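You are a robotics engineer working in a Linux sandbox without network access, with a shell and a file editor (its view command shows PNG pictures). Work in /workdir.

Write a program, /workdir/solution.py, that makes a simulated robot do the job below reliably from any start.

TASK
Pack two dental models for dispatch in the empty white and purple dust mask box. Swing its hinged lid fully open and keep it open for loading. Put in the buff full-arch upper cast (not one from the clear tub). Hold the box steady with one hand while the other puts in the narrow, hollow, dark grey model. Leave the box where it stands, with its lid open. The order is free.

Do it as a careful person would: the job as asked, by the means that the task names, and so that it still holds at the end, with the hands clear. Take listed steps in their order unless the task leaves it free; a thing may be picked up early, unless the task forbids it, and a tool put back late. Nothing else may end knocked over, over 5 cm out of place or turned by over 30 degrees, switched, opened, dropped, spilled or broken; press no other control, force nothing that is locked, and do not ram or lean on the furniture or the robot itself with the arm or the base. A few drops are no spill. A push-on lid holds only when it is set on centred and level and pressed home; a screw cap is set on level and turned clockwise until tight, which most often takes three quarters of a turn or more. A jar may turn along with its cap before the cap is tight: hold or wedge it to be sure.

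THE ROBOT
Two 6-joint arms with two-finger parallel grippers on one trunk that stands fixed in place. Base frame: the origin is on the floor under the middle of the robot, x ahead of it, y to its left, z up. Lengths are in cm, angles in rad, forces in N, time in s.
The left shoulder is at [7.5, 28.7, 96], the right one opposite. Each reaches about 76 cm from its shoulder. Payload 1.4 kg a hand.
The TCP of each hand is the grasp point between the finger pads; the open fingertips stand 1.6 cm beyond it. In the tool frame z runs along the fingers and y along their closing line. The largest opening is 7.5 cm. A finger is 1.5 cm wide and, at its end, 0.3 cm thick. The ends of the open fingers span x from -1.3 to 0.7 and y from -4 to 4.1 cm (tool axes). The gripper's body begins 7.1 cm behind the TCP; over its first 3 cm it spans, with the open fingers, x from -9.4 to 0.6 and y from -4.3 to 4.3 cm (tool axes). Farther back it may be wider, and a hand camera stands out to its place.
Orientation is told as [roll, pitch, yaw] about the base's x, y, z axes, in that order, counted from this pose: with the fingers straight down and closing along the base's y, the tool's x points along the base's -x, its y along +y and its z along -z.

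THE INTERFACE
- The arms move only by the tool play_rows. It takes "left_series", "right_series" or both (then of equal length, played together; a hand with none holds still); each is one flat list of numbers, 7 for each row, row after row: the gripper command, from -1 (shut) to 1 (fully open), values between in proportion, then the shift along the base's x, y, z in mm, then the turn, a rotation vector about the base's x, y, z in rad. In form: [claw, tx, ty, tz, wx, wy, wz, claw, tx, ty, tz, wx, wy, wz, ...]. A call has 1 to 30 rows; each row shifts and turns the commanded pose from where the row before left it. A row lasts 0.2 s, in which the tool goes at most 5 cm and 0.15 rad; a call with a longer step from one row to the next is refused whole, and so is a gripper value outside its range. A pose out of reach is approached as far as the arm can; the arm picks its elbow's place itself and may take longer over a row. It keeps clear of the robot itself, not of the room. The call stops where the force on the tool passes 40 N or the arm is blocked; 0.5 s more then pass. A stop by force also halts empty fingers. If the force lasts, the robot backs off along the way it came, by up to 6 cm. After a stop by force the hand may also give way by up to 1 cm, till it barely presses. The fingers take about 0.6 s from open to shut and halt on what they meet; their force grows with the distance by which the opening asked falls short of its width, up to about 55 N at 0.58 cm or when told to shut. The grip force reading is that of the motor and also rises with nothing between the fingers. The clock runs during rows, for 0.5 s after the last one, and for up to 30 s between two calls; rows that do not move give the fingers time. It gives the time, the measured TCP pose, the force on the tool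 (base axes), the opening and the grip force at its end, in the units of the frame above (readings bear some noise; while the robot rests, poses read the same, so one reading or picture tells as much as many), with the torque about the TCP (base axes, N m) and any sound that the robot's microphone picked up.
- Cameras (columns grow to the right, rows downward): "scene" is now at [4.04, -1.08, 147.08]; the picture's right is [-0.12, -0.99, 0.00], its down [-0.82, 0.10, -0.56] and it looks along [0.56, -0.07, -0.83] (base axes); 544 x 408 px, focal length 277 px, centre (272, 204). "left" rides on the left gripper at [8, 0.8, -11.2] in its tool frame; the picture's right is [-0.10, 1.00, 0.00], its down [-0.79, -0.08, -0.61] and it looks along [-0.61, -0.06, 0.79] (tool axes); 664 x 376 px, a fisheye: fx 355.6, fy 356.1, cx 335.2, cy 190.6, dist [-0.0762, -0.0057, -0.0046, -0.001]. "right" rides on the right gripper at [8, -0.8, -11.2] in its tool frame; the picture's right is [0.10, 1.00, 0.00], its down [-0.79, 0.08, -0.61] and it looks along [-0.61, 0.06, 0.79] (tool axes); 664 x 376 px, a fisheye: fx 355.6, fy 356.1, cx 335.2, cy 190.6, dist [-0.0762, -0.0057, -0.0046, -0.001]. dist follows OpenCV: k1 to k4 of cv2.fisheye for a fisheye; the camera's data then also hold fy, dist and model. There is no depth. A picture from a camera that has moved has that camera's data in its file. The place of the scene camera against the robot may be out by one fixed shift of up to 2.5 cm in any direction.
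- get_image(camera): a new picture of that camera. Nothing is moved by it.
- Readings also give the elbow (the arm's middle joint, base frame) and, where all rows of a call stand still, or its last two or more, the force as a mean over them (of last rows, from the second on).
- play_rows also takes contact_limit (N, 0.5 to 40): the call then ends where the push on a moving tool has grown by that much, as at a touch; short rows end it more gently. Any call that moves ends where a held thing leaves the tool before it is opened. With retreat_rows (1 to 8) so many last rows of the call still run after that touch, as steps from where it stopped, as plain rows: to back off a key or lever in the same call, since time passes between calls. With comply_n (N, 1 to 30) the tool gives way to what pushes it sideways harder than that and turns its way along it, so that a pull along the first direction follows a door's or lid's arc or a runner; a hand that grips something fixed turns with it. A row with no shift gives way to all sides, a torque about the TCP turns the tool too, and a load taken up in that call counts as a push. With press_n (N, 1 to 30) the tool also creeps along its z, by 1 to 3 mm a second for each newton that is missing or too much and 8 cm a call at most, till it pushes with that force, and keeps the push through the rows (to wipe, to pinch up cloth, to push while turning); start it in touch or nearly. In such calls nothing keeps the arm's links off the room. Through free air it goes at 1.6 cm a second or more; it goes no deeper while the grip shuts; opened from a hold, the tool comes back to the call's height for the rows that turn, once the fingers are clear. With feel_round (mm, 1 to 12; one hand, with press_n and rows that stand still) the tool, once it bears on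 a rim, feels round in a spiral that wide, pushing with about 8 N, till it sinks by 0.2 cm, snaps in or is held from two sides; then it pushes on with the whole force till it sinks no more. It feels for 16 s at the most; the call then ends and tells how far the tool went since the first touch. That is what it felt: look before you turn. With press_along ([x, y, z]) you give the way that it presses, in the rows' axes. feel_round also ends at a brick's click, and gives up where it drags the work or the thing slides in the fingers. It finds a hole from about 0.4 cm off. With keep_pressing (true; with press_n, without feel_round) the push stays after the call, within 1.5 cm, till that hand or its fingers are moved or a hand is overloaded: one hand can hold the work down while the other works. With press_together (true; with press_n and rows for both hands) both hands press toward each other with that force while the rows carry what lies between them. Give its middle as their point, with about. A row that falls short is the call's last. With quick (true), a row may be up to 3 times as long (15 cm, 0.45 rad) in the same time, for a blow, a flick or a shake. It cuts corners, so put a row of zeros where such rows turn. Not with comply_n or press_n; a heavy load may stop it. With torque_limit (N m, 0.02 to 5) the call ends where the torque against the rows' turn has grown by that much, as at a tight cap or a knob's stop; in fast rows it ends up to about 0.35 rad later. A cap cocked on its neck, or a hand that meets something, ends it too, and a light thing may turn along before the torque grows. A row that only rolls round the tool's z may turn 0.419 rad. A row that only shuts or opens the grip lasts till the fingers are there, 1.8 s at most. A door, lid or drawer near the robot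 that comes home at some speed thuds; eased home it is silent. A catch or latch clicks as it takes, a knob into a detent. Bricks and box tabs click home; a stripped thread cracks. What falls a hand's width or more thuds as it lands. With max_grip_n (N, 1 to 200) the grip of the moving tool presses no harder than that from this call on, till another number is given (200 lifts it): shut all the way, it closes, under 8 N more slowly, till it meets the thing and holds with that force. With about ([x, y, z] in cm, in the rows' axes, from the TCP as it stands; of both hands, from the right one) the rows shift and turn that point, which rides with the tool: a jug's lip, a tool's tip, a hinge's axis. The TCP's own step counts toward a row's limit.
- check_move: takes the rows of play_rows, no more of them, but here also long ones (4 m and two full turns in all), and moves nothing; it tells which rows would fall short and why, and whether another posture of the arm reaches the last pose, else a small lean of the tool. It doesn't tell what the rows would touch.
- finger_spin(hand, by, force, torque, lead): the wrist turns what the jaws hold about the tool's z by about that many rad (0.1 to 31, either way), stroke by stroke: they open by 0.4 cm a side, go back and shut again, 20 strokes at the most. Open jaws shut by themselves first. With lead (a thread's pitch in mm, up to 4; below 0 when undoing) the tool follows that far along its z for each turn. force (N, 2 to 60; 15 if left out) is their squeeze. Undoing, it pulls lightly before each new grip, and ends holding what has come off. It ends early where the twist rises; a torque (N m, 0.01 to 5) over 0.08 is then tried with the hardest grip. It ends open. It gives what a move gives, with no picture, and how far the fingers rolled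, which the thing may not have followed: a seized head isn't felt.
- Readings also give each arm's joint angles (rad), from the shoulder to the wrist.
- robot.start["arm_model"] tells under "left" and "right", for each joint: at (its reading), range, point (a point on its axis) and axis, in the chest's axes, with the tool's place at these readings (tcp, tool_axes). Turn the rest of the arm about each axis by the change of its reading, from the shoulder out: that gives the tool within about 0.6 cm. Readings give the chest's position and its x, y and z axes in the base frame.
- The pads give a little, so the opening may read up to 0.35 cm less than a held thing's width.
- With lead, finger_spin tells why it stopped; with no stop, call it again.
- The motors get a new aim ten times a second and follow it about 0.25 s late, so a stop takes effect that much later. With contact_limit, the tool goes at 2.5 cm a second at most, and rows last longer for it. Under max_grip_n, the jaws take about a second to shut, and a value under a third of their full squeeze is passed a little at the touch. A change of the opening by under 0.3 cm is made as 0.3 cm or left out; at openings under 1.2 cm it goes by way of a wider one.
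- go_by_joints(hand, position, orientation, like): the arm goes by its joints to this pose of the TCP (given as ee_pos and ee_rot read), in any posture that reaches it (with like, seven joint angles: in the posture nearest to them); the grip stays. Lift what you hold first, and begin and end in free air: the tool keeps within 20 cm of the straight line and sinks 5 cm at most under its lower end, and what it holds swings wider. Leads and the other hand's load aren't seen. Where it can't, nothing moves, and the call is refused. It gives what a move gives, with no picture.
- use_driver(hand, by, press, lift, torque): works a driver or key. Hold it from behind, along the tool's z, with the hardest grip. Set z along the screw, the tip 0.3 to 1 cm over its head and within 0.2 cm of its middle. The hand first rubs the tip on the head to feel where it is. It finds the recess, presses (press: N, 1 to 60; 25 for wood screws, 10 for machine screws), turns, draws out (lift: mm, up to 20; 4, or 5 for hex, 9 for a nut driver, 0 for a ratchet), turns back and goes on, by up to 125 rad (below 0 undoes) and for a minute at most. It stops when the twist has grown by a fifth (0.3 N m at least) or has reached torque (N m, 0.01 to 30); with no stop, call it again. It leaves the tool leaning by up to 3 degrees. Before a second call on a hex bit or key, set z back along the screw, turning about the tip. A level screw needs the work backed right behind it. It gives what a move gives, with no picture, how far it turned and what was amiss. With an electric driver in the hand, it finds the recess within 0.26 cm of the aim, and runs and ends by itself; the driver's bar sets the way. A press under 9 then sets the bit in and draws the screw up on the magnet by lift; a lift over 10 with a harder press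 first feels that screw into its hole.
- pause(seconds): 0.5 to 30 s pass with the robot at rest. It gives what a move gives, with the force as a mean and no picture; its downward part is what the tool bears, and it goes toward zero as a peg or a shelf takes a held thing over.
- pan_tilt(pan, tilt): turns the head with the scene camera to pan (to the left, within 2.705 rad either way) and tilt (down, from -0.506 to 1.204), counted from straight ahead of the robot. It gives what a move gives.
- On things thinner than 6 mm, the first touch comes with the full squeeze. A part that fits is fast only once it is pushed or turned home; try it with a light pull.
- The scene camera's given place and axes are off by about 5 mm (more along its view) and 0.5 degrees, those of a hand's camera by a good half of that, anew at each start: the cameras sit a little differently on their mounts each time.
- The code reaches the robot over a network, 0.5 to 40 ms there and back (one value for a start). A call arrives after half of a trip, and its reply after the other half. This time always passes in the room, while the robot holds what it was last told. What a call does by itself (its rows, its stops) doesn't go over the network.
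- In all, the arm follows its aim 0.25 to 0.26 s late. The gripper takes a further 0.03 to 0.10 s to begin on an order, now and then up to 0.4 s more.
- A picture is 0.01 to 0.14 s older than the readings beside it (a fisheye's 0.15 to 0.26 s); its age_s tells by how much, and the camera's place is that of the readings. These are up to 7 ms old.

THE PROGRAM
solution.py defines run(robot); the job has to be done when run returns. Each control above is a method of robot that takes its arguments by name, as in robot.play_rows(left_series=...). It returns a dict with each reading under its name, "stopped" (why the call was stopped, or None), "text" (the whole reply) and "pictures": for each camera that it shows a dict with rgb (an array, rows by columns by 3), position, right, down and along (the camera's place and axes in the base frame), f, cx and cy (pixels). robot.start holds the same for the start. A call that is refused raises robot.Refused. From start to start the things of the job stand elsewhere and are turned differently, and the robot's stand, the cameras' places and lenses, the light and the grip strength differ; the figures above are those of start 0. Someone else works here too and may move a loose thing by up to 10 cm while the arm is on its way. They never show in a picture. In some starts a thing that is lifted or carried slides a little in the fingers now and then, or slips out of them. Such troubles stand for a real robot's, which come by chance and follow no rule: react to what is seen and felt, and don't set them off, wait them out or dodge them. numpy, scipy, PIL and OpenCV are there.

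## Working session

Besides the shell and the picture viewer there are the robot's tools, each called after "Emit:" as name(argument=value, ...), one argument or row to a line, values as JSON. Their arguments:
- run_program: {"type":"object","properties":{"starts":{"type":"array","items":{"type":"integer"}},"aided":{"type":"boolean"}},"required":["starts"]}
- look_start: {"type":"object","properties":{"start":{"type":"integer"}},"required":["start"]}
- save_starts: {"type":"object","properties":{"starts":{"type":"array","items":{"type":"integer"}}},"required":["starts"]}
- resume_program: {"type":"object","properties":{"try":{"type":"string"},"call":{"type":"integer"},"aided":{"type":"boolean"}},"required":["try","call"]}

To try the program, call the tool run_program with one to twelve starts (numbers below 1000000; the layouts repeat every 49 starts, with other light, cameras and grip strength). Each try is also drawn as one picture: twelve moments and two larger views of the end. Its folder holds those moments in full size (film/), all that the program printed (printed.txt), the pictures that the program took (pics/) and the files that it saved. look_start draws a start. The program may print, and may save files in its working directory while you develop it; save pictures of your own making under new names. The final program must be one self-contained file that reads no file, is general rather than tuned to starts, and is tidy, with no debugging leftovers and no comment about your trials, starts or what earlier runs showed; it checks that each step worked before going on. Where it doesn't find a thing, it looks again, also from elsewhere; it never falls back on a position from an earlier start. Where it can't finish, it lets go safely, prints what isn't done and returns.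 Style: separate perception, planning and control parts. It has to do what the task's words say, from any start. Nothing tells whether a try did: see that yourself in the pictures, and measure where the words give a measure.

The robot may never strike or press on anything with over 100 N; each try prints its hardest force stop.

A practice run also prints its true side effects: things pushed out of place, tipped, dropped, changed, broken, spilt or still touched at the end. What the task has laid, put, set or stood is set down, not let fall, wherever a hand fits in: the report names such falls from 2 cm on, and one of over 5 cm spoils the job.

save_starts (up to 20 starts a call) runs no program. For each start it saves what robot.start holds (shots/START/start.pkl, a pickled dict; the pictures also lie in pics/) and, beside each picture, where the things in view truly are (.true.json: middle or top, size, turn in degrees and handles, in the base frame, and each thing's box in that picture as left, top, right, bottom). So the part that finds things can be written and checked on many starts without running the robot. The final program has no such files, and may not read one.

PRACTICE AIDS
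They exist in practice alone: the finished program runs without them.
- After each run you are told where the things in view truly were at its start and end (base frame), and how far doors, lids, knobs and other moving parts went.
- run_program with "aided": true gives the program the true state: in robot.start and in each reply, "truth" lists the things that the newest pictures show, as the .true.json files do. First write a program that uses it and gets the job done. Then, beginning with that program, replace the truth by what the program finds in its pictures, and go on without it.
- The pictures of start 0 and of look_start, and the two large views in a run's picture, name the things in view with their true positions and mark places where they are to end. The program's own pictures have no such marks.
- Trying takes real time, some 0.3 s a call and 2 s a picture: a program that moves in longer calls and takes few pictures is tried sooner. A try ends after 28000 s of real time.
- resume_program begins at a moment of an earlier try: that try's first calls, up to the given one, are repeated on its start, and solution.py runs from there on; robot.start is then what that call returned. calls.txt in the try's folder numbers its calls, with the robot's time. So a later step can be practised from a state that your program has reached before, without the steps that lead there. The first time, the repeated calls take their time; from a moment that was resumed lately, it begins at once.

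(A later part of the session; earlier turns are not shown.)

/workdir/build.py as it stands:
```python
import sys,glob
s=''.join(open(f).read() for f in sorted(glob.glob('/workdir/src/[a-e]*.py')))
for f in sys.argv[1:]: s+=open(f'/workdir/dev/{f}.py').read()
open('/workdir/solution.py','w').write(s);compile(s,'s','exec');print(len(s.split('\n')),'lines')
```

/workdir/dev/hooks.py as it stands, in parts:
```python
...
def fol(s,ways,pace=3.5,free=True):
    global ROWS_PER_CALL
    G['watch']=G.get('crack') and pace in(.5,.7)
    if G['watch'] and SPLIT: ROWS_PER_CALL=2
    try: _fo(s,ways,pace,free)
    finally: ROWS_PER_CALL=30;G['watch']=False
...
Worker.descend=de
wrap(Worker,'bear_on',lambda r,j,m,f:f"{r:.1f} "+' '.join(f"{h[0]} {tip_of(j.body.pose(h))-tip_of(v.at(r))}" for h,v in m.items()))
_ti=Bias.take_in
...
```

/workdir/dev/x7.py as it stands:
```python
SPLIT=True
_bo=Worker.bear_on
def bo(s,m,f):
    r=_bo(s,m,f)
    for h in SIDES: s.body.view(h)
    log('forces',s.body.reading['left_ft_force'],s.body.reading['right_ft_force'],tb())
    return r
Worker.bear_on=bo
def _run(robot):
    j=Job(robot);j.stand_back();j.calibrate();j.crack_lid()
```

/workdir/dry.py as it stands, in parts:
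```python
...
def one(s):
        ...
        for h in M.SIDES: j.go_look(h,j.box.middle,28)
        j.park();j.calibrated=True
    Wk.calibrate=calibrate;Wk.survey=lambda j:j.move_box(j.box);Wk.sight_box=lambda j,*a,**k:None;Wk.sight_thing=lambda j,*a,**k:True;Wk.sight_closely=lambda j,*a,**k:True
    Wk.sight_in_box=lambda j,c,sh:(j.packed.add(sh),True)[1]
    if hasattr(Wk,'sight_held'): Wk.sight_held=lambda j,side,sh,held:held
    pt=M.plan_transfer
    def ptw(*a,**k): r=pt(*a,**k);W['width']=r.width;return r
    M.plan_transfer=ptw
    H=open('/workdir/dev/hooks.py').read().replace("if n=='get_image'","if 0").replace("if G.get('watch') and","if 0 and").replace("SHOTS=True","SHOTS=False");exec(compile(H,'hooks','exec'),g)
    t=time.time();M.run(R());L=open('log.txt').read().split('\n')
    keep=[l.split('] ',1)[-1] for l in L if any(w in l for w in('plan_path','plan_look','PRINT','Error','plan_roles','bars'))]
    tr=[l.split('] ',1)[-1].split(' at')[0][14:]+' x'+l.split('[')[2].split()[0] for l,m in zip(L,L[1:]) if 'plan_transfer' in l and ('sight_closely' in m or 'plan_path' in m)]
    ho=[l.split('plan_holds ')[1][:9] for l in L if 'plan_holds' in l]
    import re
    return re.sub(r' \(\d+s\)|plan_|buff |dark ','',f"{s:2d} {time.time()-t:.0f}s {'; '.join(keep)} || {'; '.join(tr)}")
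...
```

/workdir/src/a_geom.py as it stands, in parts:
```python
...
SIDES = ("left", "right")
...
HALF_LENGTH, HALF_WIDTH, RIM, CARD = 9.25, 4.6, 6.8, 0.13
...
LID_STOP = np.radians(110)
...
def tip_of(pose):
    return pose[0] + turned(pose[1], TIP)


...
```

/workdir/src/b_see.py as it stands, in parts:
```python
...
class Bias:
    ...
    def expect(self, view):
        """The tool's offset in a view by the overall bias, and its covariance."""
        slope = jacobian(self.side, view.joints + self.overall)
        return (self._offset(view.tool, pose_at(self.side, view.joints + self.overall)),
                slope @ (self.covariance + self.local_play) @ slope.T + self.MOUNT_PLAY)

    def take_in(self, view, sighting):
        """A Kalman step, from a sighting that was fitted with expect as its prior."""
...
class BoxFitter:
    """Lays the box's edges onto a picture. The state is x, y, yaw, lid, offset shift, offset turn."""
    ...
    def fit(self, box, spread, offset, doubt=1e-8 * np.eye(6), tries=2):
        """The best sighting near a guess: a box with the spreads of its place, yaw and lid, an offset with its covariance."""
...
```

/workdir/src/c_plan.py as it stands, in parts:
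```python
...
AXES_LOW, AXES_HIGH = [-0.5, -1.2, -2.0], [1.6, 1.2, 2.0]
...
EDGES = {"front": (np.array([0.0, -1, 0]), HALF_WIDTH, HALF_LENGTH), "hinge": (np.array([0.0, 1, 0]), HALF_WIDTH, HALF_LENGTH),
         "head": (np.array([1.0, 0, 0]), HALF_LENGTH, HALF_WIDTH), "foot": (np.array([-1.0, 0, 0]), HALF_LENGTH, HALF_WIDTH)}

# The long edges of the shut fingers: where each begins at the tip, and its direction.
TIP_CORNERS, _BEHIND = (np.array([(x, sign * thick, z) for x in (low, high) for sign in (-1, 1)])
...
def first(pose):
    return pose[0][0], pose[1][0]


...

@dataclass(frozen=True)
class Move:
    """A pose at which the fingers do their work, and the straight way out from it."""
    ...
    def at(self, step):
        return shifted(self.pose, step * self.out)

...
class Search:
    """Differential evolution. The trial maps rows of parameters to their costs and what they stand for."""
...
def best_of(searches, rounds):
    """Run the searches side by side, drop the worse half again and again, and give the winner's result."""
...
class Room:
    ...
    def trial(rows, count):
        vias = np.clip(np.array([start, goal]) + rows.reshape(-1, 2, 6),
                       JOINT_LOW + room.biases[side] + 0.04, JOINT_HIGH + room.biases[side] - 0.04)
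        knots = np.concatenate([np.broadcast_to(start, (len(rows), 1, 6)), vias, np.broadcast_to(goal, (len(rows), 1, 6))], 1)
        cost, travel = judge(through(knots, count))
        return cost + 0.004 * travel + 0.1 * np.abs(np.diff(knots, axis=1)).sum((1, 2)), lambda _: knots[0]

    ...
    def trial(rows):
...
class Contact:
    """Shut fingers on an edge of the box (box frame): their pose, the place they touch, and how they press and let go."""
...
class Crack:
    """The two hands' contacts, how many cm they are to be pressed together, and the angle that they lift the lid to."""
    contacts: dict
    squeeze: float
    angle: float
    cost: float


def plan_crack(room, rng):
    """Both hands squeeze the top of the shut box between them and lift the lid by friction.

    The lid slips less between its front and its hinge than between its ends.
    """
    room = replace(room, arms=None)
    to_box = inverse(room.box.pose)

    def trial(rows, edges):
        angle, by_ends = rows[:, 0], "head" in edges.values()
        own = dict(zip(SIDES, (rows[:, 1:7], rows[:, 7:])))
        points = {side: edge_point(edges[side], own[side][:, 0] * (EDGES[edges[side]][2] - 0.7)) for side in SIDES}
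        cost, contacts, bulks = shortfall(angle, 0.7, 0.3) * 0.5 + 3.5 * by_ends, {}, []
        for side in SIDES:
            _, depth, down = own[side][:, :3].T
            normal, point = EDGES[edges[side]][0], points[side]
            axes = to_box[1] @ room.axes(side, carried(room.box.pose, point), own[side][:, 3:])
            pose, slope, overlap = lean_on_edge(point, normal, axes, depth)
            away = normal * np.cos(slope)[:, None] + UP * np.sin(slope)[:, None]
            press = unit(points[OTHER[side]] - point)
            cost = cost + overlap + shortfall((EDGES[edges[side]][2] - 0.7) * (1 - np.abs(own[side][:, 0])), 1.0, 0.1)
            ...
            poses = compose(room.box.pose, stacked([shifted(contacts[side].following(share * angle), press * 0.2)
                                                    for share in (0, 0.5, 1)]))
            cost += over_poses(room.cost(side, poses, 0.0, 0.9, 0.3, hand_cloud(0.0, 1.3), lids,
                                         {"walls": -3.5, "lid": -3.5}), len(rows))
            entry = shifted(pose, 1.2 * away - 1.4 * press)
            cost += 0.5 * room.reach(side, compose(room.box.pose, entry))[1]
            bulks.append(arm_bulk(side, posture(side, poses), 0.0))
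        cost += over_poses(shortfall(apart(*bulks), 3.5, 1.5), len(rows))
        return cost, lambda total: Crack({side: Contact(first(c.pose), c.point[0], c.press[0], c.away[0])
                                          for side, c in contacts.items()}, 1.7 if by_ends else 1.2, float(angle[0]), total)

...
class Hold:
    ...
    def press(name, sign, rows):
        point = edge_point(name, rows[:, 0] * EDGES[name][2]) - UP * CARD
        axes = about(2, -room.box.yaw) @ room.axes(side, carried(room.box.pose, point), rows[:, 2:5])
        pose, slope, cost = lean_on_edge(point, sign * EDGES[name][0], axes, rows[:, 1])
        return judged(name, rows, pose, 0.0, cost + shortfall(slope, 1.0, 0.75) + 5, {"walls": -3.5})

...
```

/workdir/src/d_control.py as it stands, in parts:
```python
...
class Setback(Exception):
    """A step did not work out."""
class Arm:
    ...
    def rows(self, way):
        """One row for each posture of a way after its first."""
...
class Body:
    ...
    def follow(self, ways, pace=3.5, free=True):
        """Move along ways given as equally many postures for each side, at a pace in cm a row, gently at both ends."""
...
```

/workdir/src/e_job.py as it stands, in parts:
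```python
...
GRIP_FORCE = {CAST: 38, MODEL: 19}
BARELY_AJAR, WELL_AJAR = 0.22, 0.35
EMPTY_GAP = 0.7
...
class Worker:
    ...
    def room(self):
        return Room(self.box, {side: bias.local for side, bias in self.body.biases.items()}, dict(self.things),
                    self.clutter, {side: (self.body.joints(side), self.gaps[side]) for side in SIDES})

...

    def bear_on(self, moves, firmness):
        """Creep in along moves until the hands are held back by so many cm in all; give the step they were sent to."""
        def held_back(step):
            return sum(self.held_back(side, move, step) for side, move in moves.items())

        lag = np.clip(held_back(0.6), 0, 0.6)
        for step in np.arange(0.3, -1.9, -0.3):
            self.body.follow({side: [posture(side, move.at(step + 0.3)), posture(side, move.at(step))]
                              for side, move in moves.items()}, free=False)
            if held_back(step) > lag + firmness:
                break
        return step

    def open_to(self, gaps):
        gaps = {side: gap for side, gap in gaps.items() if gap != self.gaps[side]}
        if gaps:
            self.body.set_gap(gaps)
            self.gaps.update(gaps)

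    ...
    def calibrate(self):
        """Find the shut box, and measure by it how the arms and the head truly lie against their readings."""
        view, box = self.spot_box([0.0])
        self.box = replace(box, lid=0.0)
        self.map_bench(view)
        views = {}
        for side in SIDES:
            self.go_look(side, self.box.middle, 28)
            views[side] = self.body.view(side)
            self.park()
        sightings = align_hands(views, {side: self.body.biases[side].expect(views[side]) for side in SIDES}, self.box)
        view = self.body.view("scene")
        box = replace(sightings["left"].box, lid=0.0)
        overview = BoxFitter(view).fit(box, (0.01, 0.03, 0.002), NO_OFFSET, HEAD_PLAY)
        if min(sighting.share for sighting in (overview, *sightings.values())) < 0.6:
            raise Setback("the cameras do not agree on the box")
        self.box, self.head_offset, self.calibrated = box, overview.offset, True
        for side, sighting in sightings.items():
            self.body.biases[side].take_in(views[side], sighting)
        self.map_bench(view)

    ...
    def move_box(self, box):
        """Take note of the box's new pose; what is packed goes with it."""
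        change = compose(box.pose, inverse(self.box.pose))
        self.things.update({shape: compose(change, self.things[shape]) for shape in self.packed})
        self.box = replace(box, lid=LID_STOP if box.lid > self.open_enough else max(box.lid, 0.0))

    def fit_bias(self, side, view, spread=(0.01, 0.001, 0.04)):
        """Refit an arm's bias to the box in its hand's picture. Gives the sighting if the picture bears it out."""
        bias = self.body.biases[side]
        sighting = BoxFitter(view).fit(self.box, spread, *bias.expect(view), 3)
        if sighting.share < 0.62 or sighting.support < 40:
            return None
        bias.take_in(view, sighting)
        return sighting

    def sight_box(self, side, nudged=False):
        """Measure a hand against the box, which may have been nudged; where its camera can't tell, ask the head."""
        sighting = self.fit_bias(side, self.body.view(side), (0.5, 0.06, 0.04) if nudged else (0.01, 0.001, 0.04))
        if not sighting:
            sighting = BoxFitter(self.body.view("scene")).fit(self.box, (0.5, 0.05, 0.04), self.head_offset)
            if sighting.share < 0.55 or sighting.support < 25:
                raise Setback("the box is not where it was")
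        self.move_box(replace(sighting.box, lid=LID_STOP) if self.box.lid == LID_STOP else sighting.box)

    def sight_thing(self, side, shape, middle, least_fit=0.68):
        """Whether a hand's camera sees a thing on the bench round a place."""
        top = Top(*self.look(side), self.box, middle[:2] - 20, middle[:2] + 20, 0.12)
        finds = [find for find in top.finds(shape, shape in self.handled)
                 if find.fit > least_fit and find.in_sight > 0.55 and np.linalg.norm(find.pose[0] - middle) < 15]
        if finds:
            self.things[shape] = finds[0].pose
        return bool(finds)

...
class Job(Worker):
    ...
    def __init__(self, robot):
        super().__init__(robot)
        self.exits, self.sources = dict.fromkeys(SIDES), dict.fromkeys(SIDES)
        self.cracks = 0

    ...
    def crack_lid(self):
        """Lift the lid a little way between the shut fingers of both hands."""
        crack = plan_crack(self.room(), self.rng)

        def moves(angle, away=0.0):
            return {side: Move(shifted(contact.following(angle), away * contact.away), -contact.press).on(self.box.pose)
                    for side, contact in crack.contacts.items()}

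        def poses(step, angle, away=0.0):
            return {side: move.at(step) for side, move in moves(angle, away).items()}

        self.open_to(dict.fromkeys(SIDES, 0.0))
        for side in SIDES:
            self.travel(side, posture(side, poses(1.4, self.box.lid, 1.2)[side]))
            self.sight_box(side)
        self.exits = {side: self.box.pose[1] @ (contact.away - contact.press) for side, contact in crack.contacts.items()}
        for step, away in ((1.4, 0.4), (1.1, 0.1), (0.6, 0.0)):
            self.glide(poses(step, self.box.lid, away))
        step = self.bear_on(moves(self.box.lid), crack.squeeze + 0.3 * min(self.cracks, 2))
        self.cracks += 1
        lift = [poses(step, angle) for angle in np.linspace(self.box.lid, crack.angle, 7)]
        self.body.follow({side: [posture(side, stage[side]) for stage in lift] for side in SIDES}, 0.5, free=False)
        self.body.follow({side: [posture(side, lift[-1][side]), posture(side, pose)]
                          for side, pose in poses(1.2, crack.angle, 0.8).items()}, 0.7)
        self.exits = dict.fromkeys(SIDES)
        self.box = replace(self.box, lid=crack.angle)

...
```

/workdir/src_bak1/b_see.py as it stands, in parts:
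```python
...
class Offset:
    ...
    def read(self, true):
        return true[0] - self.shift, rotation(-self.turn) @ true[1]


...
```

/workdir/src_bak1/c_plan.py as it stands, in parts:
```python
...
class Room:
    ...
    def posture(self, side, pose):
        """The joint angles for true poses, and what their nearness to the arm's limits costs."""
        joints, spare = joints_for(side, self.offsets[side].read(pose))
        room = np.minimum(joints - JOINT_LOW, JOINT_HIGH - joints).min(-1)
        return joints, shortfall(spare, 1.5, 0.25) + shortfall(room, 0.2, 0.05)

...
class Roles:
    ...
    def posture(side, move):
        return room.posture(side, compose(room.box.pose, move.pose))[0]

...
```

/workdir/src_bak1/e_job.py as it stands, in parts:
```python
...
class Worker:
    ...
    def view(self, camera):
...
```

View /workdir/v/a.png

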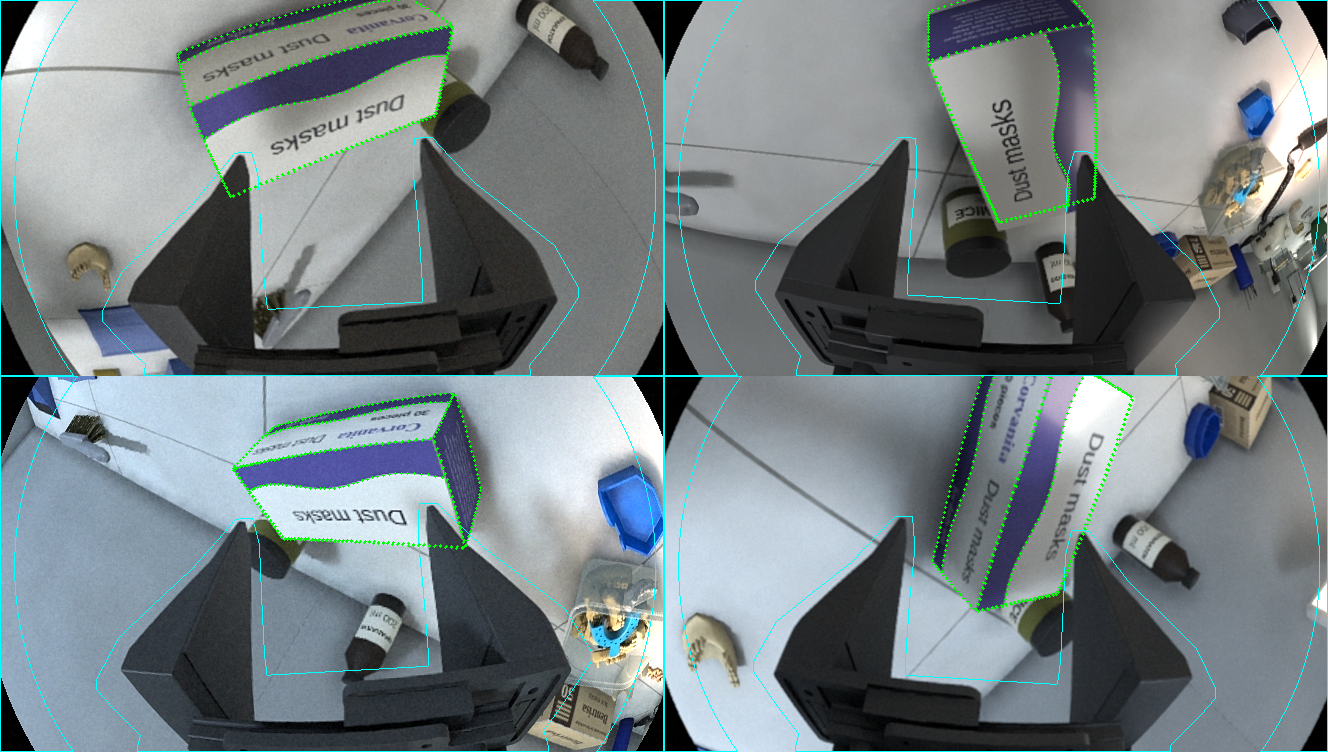

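```bash
cd /workdir && grep -h -A12 "plan_crack.*4.6" runs/02[457]_*/log.txt | grep -E "plan_crack|bear_on" | sed -E 's/ \([0-9]+s\)//; s/ +/ /g' | cut -d' ' -f3- | paste - - | head -24 | cut -c1-140; python - <<'EOF'
p='src/e_job.py';s=open(p).read()
old=s[s.index("    def bear_on("):s.index("    def open_to(")]
new='''    def bear_on(self, moves, firmness):
        """Creep in along moves until each hand is held back by so many cm; give the steps that they were sent to."""
        def held_back(side):
            return self.held_back(side, moves[side], steps[side])

        steps = dict.fromkeys(moves, 0.6)
        wanted = {side: firmness + np.clip(held_back(side), 0, 0.5) for side in moves}
        while loose := [side for side in moves if held_back(side) < wanted[side] and steps[side] > -1.7]:
            steps.update({side: steps[side] - 0.3 for side in loose})
            self.body.follow({side: [posture(side, moves[side].at(steps[side] + back)) for back in (0.3, 0.0)]
                              for side in loose}, free=False)
        return steps

'''
s=s.replace(old,new)
s=s.replace('''        step = self.bear_on(moves(self.box.lid), crack.squeeze + 0.3 * min(self.cracks, 2))
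        self.cracks += 1
        lift = [poses(step, angle) for angle in np.linspace(self.box.lid, crack.angle, 7)]
        self.body.follow({side: [posture(side, stage[side]) for stage in lift] for side in SIDES}, 0.5, free=False)
        self.body.follow({side: [posture(side, lift[-1][side]), posture(side, pose)]
                          for side, pose in poses(1.2, crack.angle, 0.8).items()}, 0.7)
''','''        steps = self.bear_on(moves(self.box.lid), SQUEEZE[crack.edges] + 0.15 * min(self.cracks[crack.edges], 2))
        self.cracks[crack.edges] += 1
        lifts = {side: [posture(side, poses(steps[side], angle)[side]) for angle in np.linspace(self.box.lid, crack.angle, 7)]
                 for side in SIDES}
        self.body.follow(lifts, 0.9, free=False)
        self.body.follow({side: [lifts[side][-1], posture(side, pose)] for side, pose in poses(1.2, crack.angle, 0.8).items()}, 0.7)
''')
s=s.replace("self.cracks = 0","self.cracks = dict.fromkeys(SQUEEZE, 0)")
s=s.replace("plan_crack(self.room(), self.rng)","plan_crack(self.room(), self.rng, self.cracks)")
s=s.replace("BARELY_AJAR, WELL_AJAR =","SQUEEZE = {ACROSS: 0.55, ENDWISE: 0.8}\nBARELY_AJAR, WELL_AJAR =")
s=s.replace("*sightings.values())) < 0.6:","*sightings.values())) < 0.48:")
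old=s[s.index("    def fit_bias("):s.index("    def sight_thing(")]
new='''    def fit_bias(self, side, view, spread=(0.01, 0.001, 0.04)):
        """Sight the box in a hand's picture, and refit the arm's bias to it if the sighting is sure."""
        bias = self.body.biases[side]
        sighting = BoxFitter(view).fit(self.box, spread, *bias.expect(view), 3)
        if sighting.borne_out(SURE):
            bias.take_in(view, sighting)
        return sighting

    def sight_box(self, side, nudged=False):
        """Measure a hand against the box, which may have been nudged; where its camera can't tell, ask the head."""
        sighting = close = self.fit_bias(side, self.body.view(side), (0.5, 0.06, 0.04) if nudged else (0.01, 0.001, 0.04))
        if not close.borne_out(SURE):
            sighting = BoxFitter(self.body.view("scene")).fit(self.box, (0.5, 0.05, 0.04), self.head_offset)
        if sighting.borne_out(SURE):
            self.move_box(replace(sighting.box, lid=LID_STOP) if self.box.lid == LID_STOP else sighting.box)
        elif not (close.borne_out(LIKELY) or sighting.borne_out(LIKELY)):
            raise Setback("the box is not where it was")

'''
s=s.replace(old,new)
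s=s.replace("if min(sighting.share for sighting in (overview, *sightings.values())) < 0.48:","if not all(sighting.borne_out(LIKELY) for sighting in (overview, *sightings.values())):")
open(p,'w').write(s)
p='src/c_plan.py';s=open(p).read()
s=s.replace('''    """The two hands' contacts, how many cm they are to be pressed together, and the angle that they lift the lid to."""
    contacts: dict
    squeeze: float
''','''    """The pair of edges that is squeezed, each hand's contact, and the angle that they lift the lid to."""
    edges: tuple
    contacts: dict
''')
s=s.replace("def plan_crack(room, rng):","def plan_crack(room, rng, failures):")
s=s.replace("    The lid slips less between its front and its hinge than between its ends.\n","    The lid slips less when squeezed across than endwise; failures counts how often each has slipped.\n")
s=s.replace('''    def trial(rows, edges):
        angle, by_ends = rows[:, 0], "head" in edges.values()
''','''    def trial(pair, order, rows):
        angle, by_ends, edges = rows[:, 0], pair == ENDWISE, dict(zip(SIDES, pair[::order]))
''')
s=s.replace("* 0.5 + 3.5 * by_ends, {}, []","* 0.5 + 3.2 * by_ends + 2.5 * failures[pair], {}, []")
old=s[s.index("        return cost, lambda total: Crack("):s.index("@dataclass(frozen=True)\nclass Stroke:")]
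new='''        return cost, lambda total: Crack(pair, {side: Contact(first(c.pose), c.point[0], c.press[0], c.away[0])
                                                for side, c in contacts.items()}, float(angle[0]), total)

    low, high = [0.4] + 2 * ([-1, 0.6, 0] + AXES_LOW), [0.8] + 2 * ([1, 3, 1.6] + AXES_HIGH)
    return best_of([Search(partial(trial, pair, order), low, high, rng)
                    for pair in (ACROSS, ACROSS, ENDWISE) for order in (1, -1)], 70)


'''
s=s.replace(old,new)
s=s.replace("# The long edges of the shut fingers",'ACROSS, ENDWISE = ("front", "hinge"), ("head", "foot")\n\n# The long edges of the shut fingers')
s=s.replace('''HALF_LENGTH, HALF_WIDTH)}

ACROSS''','''HALF_LENGTH, HALF_WIDTH)}
ACROSS''')
open(p,'w').write(s)
EOF
sed -n '/^class Sighting/,/^class BoxFitter/p' src/b_see.py; sed -n 1,56p src/b_see.py
```

```text
0.00 ang 40 [-5.7 4.6] b12 [-5.9 -4.6] b16	-1.5 l [-0.28 0.21 0.15] r [ 0.68 -0.67 0.19]
0.12 ang 42 [ 4.8 -4.6] b16 [3.7 4.6] b12	-1.5 l [0.41 0.84 0.07] r [ 0.14 -0.91 -0.07]
0.00 ang 42 [ 4.7 -4.6] b16 [6.1 4.6] b12	-1.2 l [-0.4 0.84 -0.21] r [ 0.85 -1.08 -0.04]
0.00 ang 41 [-5.2 4.6] b13 [-5.8 -4.6] b16	-1.2 l [-0.53 0.49 -0.06] r [ 0.54 -0.69 0.19]
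0.00 ang 41 [ 6.5 -4.6] b18 [6.6 4.6] b14	-1.2 l [-0.83 0.21 -0.01] r [ 0.91 -0.55 0.11]
0.00 ang 42 [-4.3 4.6] b14 [-3.6 -4.6] b16	-1.2 l [0.61 0.68 0.16] r [-0.42 -0.53 0.14]
0.00 ang 41 [-7.6 4.6] b11 [-7.5 -4.6] b17	-1.5 l [-0.28 0.54 0.08] r [ 0.53 -0.66 0.17]
0.00 ang 43 [ 3.4 -4.6] b16 [4.7 4.6] b13	-1.2 l [-0.22 0.57 0.06] r [ 0.49 -0.64 0.02]
0.00 ang 43 [ 6.5 -4.6] b17 [6.5 4.6] b12	-0.9 l [0.87 0.53 0.27] r [-0.5 -0.08 -0.1 ]
0.00 ang 41 [-4.2 4.6] b14 [-4.7 -4.6] b16	-1.2 l [0.78 0.48 0.11] r [-0.41 -0.25 0.02]
0.00 ang 46 [ 5.3 -4.6] b16 [4.1 4.6] b14	-0.9 l [-0.3 0.55 -0.06] r [ 0.42 -0.58 0. ]
0.00 ang 41 [ 3.2 -4.6] b16 [3.9 4.6] b12	-1.2 l [-0.59 0.3 -0.02] r [ 0.82 -0.74 0.01]
0.00 ang 40 [-1.7 4.6] b16 [-1.6 -4.6] b16	-1.2 l [0.93 0.71 0.24] r [-0.58 -0.29 0. ]
0.00 ang 41 [ 6.6 -4.6] b16 [5.1 4.6] b12	-1.2 l [0.04 0.64 0.01] r [-0.1 -0.81 -0.32]
0.00 ang 42 [ 3.5 -4.6] b17 [4.8 4.6] b12	-1.5 l [-0.31 0.42 0.16] r [ 0.52 -0.58 0.19]
2.52 ang 41 [-7.6 4.6] b14 [-7.7 -4.6] b39	-0.9 l [-0.68 -0.28 -0.03] r [ 0.91 -0.3 0.57]
0.38 ang 25 [-7.2 4.6] b45 [-4.6 -4.6] b15	-0.9 l [0.96 0.34 0.9 ] r [-0.26 0.01 0.02]
0.51 ang 23 [ 5.7 -4.6] b15 [7.7 4.6] b50	-0.9 l [-0.37 -0.12 -0.03] r [ 0.88 -0.2 1.09]
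class Sighting:
    """The box as one camera saw it, that camera's offset with its covariance, and how well the picture bore it out."""
    box: Box
    offset: Offset
    doubt: np.ndarray
    support: float
    share: float


class BoxFitter:

# =====================================================================================
# Perception
# =====================================================================================

@dataclass(frozen=True)
class Offset:
    """How a tool or the head camera truly lies against its reading: a shift, and a turn about its origin."""
    shift: np.ndarray
    turn: np.ndarray

    def true(self, read):
        return read[0] + self.shift, rotation(self.turn) @ read[1]


NO_OFFSET = Offset(np.zeros(3), np.zeros(3))


class Bias:
    """How far an arm's joints truly stand from their readings: overall, and round the posture last measured.

    Before any measurement the biases may be large, but only such as leave the fingertips near their reading.
    """
    MOUNT_PLAY = np.diag([0.12] * 3 + [0.005] * 3) ** 2

    def __init__(self, side):
        self.side = side
        spots = np.array([(x, -JOINT_SIGN[side] * y, z) for x in (25, 45) for y in (10, 30) for z in (80, 100)], float)
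        slopes = np.array([jacobian(side, joints)[:3] for joints in posture(side, (spots, np.array([FINGERS_DOWN] * 8)))])
        self.covariance = np.linalg.inv(np.eye(6) / 0.06 ** 2 + (transposed(slopes) @ slopes).mean(0) / 0.35 ** 2)
        self.local_play = 0.04 * self.covariance + np.eye(6) * 0.005 ** 2
        self.overall = self.local = np.zeros(6)

    @staticmethod
    def _offset(read, true):
        return Offset(true[0] - read[0], turn_between(read[1], true[1]))

    def offset(self, view):
        return self._offset(view.tool, pose_at(self.side, view.joints + self.local))

    def expect(self, view):
        """The tool's offset in a view by the overall bias, and its covariance."""
        slope = jacobian(self.side, view.joints + self.overall)
        return (self._offset(view.tool, pose_at(self.side, view.joints + self.overall)),
                slope @ (self.covariance + self.local_play) @ slope.T + self.MOUNT_PLAY)

    def take_in(self, view, sighting):
        """A Kalman step, from a sighting that was fitted with expect as its prior."""
        expected, doubt = self.expect(view)
        gain = np.linalg.solve(doubt, jacobian(self.side, view.joints + self.overall)).T
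        surprise = gain @ np.concatenate([sighting.offset.shift - expected.shift, sighting.offset.turn - expected.turn])
        self.local = self.overall + (self.covariance + self.local_play) @ surprise
        self.overall = self.overall + self.covariance @ surprise
        self.covariance = self.covariance - self.covariance @ gain @ (doubt - sighting.doubt) @ gain.T @ self.covariance
```

```bash
cd /workdir && python - <<'EOF'
p='src/b_see.py';s=open(p).read()
s=s.replace('''    support: float
    share: float

''','''    support: float
    share: float

    def borne_out(self, share):
        return self.share >= share and self.support >= 50 * share

''')
s=s.replace('''@dataclass(frozen=True)
class Sighting:''','''SURE, LIKELY = 0.62, 0.46


@dataclass(frozen=True)
class Sighting:''')
open(p,'w').write(s)
p='src/e_job.py';s=open(p).read()
s=s.replace("ACROSS: 0.55","ACROSS: 0.5")
open(p,'w').write(s)
p='dev/hooks.py';s=open(p).read()
s=s.replace('''lambda r,j,m,f:f"{r:.1f} "+' '.join(f"{h[0]} {tip_of(j.body.pose(h))-tip_of(v.at(r))}" for h,v in m.items()))''','''lambda r,j,m,f:' '.join(f"{h[0]} {r[h]:.1f} {tip_of(j.body.pose(h))-tip_of(v.at(r[h]))}" for h,v in m.items()))''')
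s=s.replace("pace in(.5,.7)","pace in(.9,.7)")
open(p,'w').write(s)
EOF
sed -i 's/^SPLIT=True/SPLIT=False/' dev/x7.py; export OMP_NUM_THREADS=1 OPENBLAS_NUM_THREADS=1; timeout 500 python dry.py 28 9; python build.py hooks x7
```

```text
28 148s path r cost 1.0; roles model l 0.9 pinch 0.1; roles cast r 1.3 ; roles model l 1.1 pinch 0.0 || r cast 1.35 fall 1.7 x0.6; l model 1.03 fall 1.9 x-5.1
 9 160s roles model l 0.5 pinch 0.0; roles cast r 0.5 ; roles model l 1.2 pinch 0.0 || r cast 0.51 fall 1.2 x2.9; l model 1.21 fall 2.0 x-4.7
2385 lines
```

Emit:
run_program(
  starts=[82,108,77,99,79],
  aided=true,
)

```text
start 82: the program ran to its end; ended at 105 s after 30 calls; force stops 0; side effects: none; picture: runs/028_start82/film.png
truly, at the start (base frame, cm): dust mask box lid middle [69.2, 6.5, 80.9], turned to -0.0 degrees (shut 0.0, open 110.0); buff upper cast middle [56.1, -20.5, 75.4], turned 18.0 degrees; dust mask box middle [69.2, 6.5, 77.4], turned -55.0 degrees; hollow printed model middle [46.4, 10.0, 75.4], turned -85.0 degrees; small base former middle [59.2, 28.8, 75.6], turned -90.0 degrees
truly, at the end (base frame, cm): dust mask box lid middle [69.3, 6.8, 81.9], turned to 12.0 degrees (shut 0.0, open 110.0); buff upper cast middle [56.1, -20.5, 75.4], turned 18.0 degrees; dust mask box middle [69.2, 6.7, 77.4], turned -56.0 degrees; hollow printed model middle [46.4, 10.0, 75.4], turned -85.0 degrees; yellow cast scrap middle [69.5, 32.4, 77.8], turned -130.0 degrees; yellow upper cast middle [68.5, 33.3, 75.7], turned 33.0 degrees; small base former middle [59.2, 28.8, 75.6], turned -90.0 degrees; yellow cast scrap middle [67.7, 34.6, 77.4], turned -121.0 degrees; blue impression tray middle [70.1, 37.2, 78.2], turned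 139.0 degrees; yellow cast scrap middle [75.2, 35.4, 75.4], turned -147.0 degrees; clear tub middle [70.3, 36.6, 77.4], turned -147.0 degrees; white cast scrap middle [64.2, 35.6, 76.7], turned -66.0 degrees; yellow cast scrap middle [73.3, 36.5, 75.7], turned -144.0 degrees; buff cast scrap middle [67.3, 36.7, 76.5], turned -144.0 degrees; pumice jar lid middle [84.0, -1.0, 81.1], turned -90.0 degrees; yellow cast scrap middle [72.2, 38.2, 76.6], turned -77.0 degrees
truly, parts that move: dust mask box lid turns from 0 (shut) to 110 (open) degrees: -0 at the start, -0 to 12.1 on the way, 12 at the end

start 108: the program ran to its end; ended at 96 s after 30 calls; force stops 0; side effects: none; picture: runs/028_start108/film.png
truly, at the start (base frame, cm): dust mask box lid middle [68.9, 1.1, 80.9], turned to -0.0 degrees (shut 0.0, open 110.0); buff upper cast middle [49.3, -6.6, 75.4], turned -1.0 degrees; dust mask box middle [68.9, 1.1, 77.4], turned 93.0 degrees; hollow printed model middle [48.8, 11.3, 75.4], turned 138.0 degrees
truly, at the end (base frame, cm): dust mask box lid middle [67.1, 0.8, 82.5], turned to 20.8 degrees (shut 0.0, open 110.0); buff upper cast middle [49.3, -6.6, 75.4], turned -1.0 degrees; dust mask box middle [67.4, 0.8, 77.4], turned 93.0 degrees; hollow printed model middle [48.8, 11.3, 75.4], turned 138.0 degrees; pumice jar lid middle [79.0, 4.0, 81.1], turned -90.0 degrees; pumice jar middle [79.0, 4.0, 77.7], turned -90.0 degrees; separator bottle cap middle [88.5, 20.0, 86.6], turned -90.0 degrees; separator bottle middle [88.5, 20.0, 80.5], turned -90.0 degrees; yellow cast scrap middle [64.5, 37.4, 77.8], turned -130.0 degrees; small base former middle [54.2, 33.7, 75.6], turned -90.0 degrees; yellow upper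 cast middle [63.5, 38.3, 75.7], turned 33.0 degrees; yellow cast scrap middle [62.8, 39.5, 77.4], turned -121.0 degrees; clear tub middle [65.4, 41.5, 77.4], turned -148.0 degrees; white cast scrap middle [59.2, 40.6, 76.7], turned -66.0 degrees; yellow cast scrap middle [64.1, 44.4, 78.4], turned -157.0 degrees; bench brush middle [78.0, -40.0, 77.9], turned -80.0 degrees
truly, parts that move: dust mask box lid turns from 0 (shut) to 110 (open) degrees: -0 at the start, -0 to 20.8 on the way, 20.8 at the end; collet ring turns from 0 (shut) to 60 (open) degrees: 0 at the start, 0 to 0 on the way, 0 at the end

start 77: the program ran to its end; ended at 138 s after 34 calls; force stops 0; side effects: none; picture: runs/028_start77/film.png
truly, at the start (base frame, cm): dust mask box lid middle [61.0, 4.0, 80.9], turned to -0.0 degrees (shut 0.0, open 110.0); buff upper cast middle [39.0, -7.7, 75.4], turned -5.0 degrees; dust mask box middle [61.0, 4.0, 77.4], turned -90.0 degrees; hollow printed model middle [43.3, 26.1, 75.4], turned 135.0 degrees; small base former middle [54.2, 28.7, 75.6], turned -90.0 degrees; white cast scrap middle [59.2, 35.6, 76.7], turned -66.0 degrees; yellow cast scrap middle [62.8, 34.5, 77.4], turned -121.0 degrees; yellow cast scrap middle [64.5, 32.4, 77.8], turned -130.0 degrees; blue impression tray middle [65.1, 37.1, 78.2], turned 139.0 degrees; yellow upper cast middle [63.5, 33.3, 75.7], turned 33.0 degrees; yellow cast scrap middle [62.2, 39.4, 77.2], turned -146.0 degrees; yellow cast scrap middle [64.1, 39.4, 78.4], turned -157.0 degrees; clear tub middle [65.4, 36.5, 77.4], turned -148.0 degrees; collet ring middle [48.8, 54.4, 75.3], turned to 0.0 degrees (shut 0.0, open 60.0); handpiece middle [48.4, 54.8,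 75.3], turned 53.0 degrees
truly, at the end (base frame, cm): dust mask box lid middle [61.6, 4.2, 82.5], turned to 20.2 degrees (shut 0.0, open 110.0); buff upper cast middle [39.0, -7.7, 75.4], turned -5.0 degrees; dust mask box middle [61.3, 4.3, 77.4], turned -91.0 degrees; hollow printed model middle [43.3, 26.1, 75.4], turned 135.0 degrees; pumice jar lid middle [79.0, -1.0, 81.1], turned -90.0 degrees; pumice jar middle [79.0, -1.0, 77.7], turned -90.0 degrees; separator bottle middle [88.5, 15.0, 80.5], turned -90.0 degrees; yellow cast scrap middle [64.5, 32.4, 77.8], turned -130.0 degrees; separator bottle cap middle [88.5, 15.0, 86.6], turned -90.0 degrees; small base former middle [54.2, 28.7, 75.6], turned -90.0 degrees; yellow upper cast middle [63.5, 33.3, 75.7], turned 33.0 degrees; yellow cast scrap middle [62.8, 34.5, 77.4], turned -121.0 degrees; blue impression tray middle [65.1, 37.1, 78.2], turned 139.0 degrees; clear tub middle [65.4, 36.5, 77.4], turned -148.0 degrees; white cast scrap middle [59.2, 35.6, 76.7], turned -66.0 degrees; yellow cast scrap middle [64.1, 39.4, 78.4], turned -157.0 degrees
truly, parts that move: dust mask box lid turns from 0 (shut) to 110 (open) degrees: -0 at the start, -0 to 20.3 on the way, 20.2 at the end; collet ring turns from 0 (shut) to 60 (open) degrees: 0 at the start, 0 to 0 on the way, 0 at the end

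start 99: the program ran to its end; ended at 96 s after 29 calls; force stops 0; side effects: none; picture: runs/028_start99/film.png
truly, at the start (base frame, cm): dust mask box lid middle [61.9, -0.2, 80.9], turned to -0.0 degrees (shut 0.0, open 110.0); buff upper cast middle [37.8, -6.8, 75.4], turned -133.0 degrees; dust mask box middle [61.9, -0.2, 77.4], turned -90.0 degrees; hollow printed model middle [56.9, 14.9, 75.4], turned -53.0 degrees; small base former middle [49.2, 33.8, 75.6], turned -90.0 degrees
truly, at the end (base frame, cm): dust mask box lid middle [62.2, -0.5, 81.7], turned to 10.2 degrees (shut 0.0, open 110.0); buff upper cast middle [37.8, -6.8, 75.4], turned -133.0 degrees; dust mask box middle [62.1, -0.5, 77.4], turned -87.0 degrees; hollow printed model middle [56.9, 14.9, 75.4], turned -53.0 degrees; pumice jar lid middle [74.0, 4.0, 81.1], turned -90.0 degrees; pumice jar middle [74.0, 4.0, 77.7], turned -90.0 degrees; separator bottle middle [83.5, 20.0, 80.5], turned -90.0 degrees; separator bottle cap middle [83.5, 20.0, 86.6], turned -90.0 degrees; bench brush middle [73.0, -40.0, 77.9], turned -80.0 degrees; small base former middle [49.2, 33.8, 75.6], turned -90.0 degrees; microfibre cloth middle [50.2, -47.2, 74.3], its own corners [[37.8, -36.5, 74.3], [39.2, -58.8, 74.4], [61.9, -57.5, 74.3], [60.4, -35.2, 74.4]], 100% lying open
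truly, parts that move: dust mask box lid turns from 0 (shut) to 110 (open) degrees: -0 at the start, -0 to 10.2 on the way, 10.2 at the end; collet ring turns from 0 (shut) to 60 (open) degrees: 0 at the start, 0 to 0 on the way, 0 at the end

start 79: the program ran to its end; ended at 108 s after 31 calls; force stops 0; side effects: none; picture: runs/028_start79/film.png
truly, at the start (base frame, cm): dust mask box lid middle [60.7, 4.8, 80.9], turned to -0.0 degrees (shut 0.0, open 110.0); buff upper cast middle [41.5, -4.9, 75.4], turned 79.0 degrees; dust mask box middle [60.7, 4.8, 77.4], turned -90.0 degrees; hollow printed model middle [43.9, 25.0, 75.4], turned -116.0 degrees; small base former middle [54.2, 33.8, 75.6], turned -90.0 degrees
truly, at the end (base frame, cm): dust mask box lid middle [60.8, 4.6, 81.7], turned to 10.3 degrees (shut 0.0, open 110.0); buff upper cast middle [41.5, -4.9, 75.4], turned 79.0 degrees; dust mask box middle [60.7, 4.6, 77.4], turned -88.0 degrees; hollow printed model middle [43.9, 25.0, 75.4], turned -116.0 degrees; pumice jar lid middle [79.0, 4.0, 81.1], turned -90.0 degrees; pumice jar middle [79.0, 4.0, 77.7], turned -90.0 degrees; separator bottle middle [88.5, 20.0, 80.5], turned -90.0 degrees; separator bottle cap middle [88.5, 20.0, 86.6], turned -90.0 degrees; small base former middle [54.2, 33.8, 75.6], turned -90.0 degrees; bench brush middle [78.0, -40.0, 77.9], turned -80.0 degrees; blue impression tray middle [65.1, 42.2, 78.2], turned 139.0 degrees; clear tub middle [65.3, 41.6, 77.4], turned -147.0 degrees
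truly, parts that move: dust mask box lid turns from 0 (shut) to 110 (open) degrees: -0 at the start, -0 to 10.3 on the way, 10.3 at the end; collet ring turns from 0 (shut) to 60 (open) degrees: 0 at the start, 0 to 0 on the way, 0 at the end
```

```bash
cd /workdir && ls && cat build.py && wc -l src/*.py dev/*.py
```

```text
build.py
carve.py
crop.py
dev
dry.py
fits.pkl
fr.py
grid.py
hulls.pkl
kin0.py
lg.sh
lib.py
loft.py
loft_c.pkl
loft_m.pkl
mont.py
mounts.pkl
offs.pkl
pics
pu.py
runs
shots
snapm.py
solution.py
src
src_bak1
src_bak2
src_bak3
src_bak4
start0
t_b2.py
t_b3.py
t_cal.py
t_cal2.py
t_cr.py
t_fing.py
t_fit.py
t_h2.py
t_in.py
t_j.py
t_j2.py
t_j3.py
t_jl.py
t_jl2.py
t_kf.py
t_kf2.py
t_lid.py
t_lid2.py
t_m.py
t_mount.py
t_off.py
t_off2.py
t_off3.py
t_off4.py
t_p2.py
t_p3.py
t_plan.py
t_re.py
t_roles.py
t_self.py
t_snap.py
t_th.py
t_top.py
t_x.py
tab.py
tex0.py
v
import sys,glob
s=''.join(open(f).read() for f in sorted(glob.glob('/workdir/src/[a-e]*.py')))
for f in sys.argv[1:]: s+=open(f'/workdir/dev/{f}.py').read()
open('/workdir/solution.py','w').write(s);compile(s,'s','exec');print(len(s.split('\n')),'lines')
   368 src/a_geom.py
   458 src/b_see.py
   202 src/b_things.py
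   625 src/c_plan.py
   124 src/d_control.py
   475 src/e_job.py
   105 dev/base.py
   122 dev/hooks.py
     1 dev/split.py
     1 dev/verb.py
    20 dev/x1.py
    15 dev/x2.py
    15 dev/x3.py
    28 dev/x4.py
    21 dev/x5.py
    22 dev/x6.py
    10 dev/x7.py
    15 dev/x_joint.py
    18 dev/x_self.py
  2645 total
```

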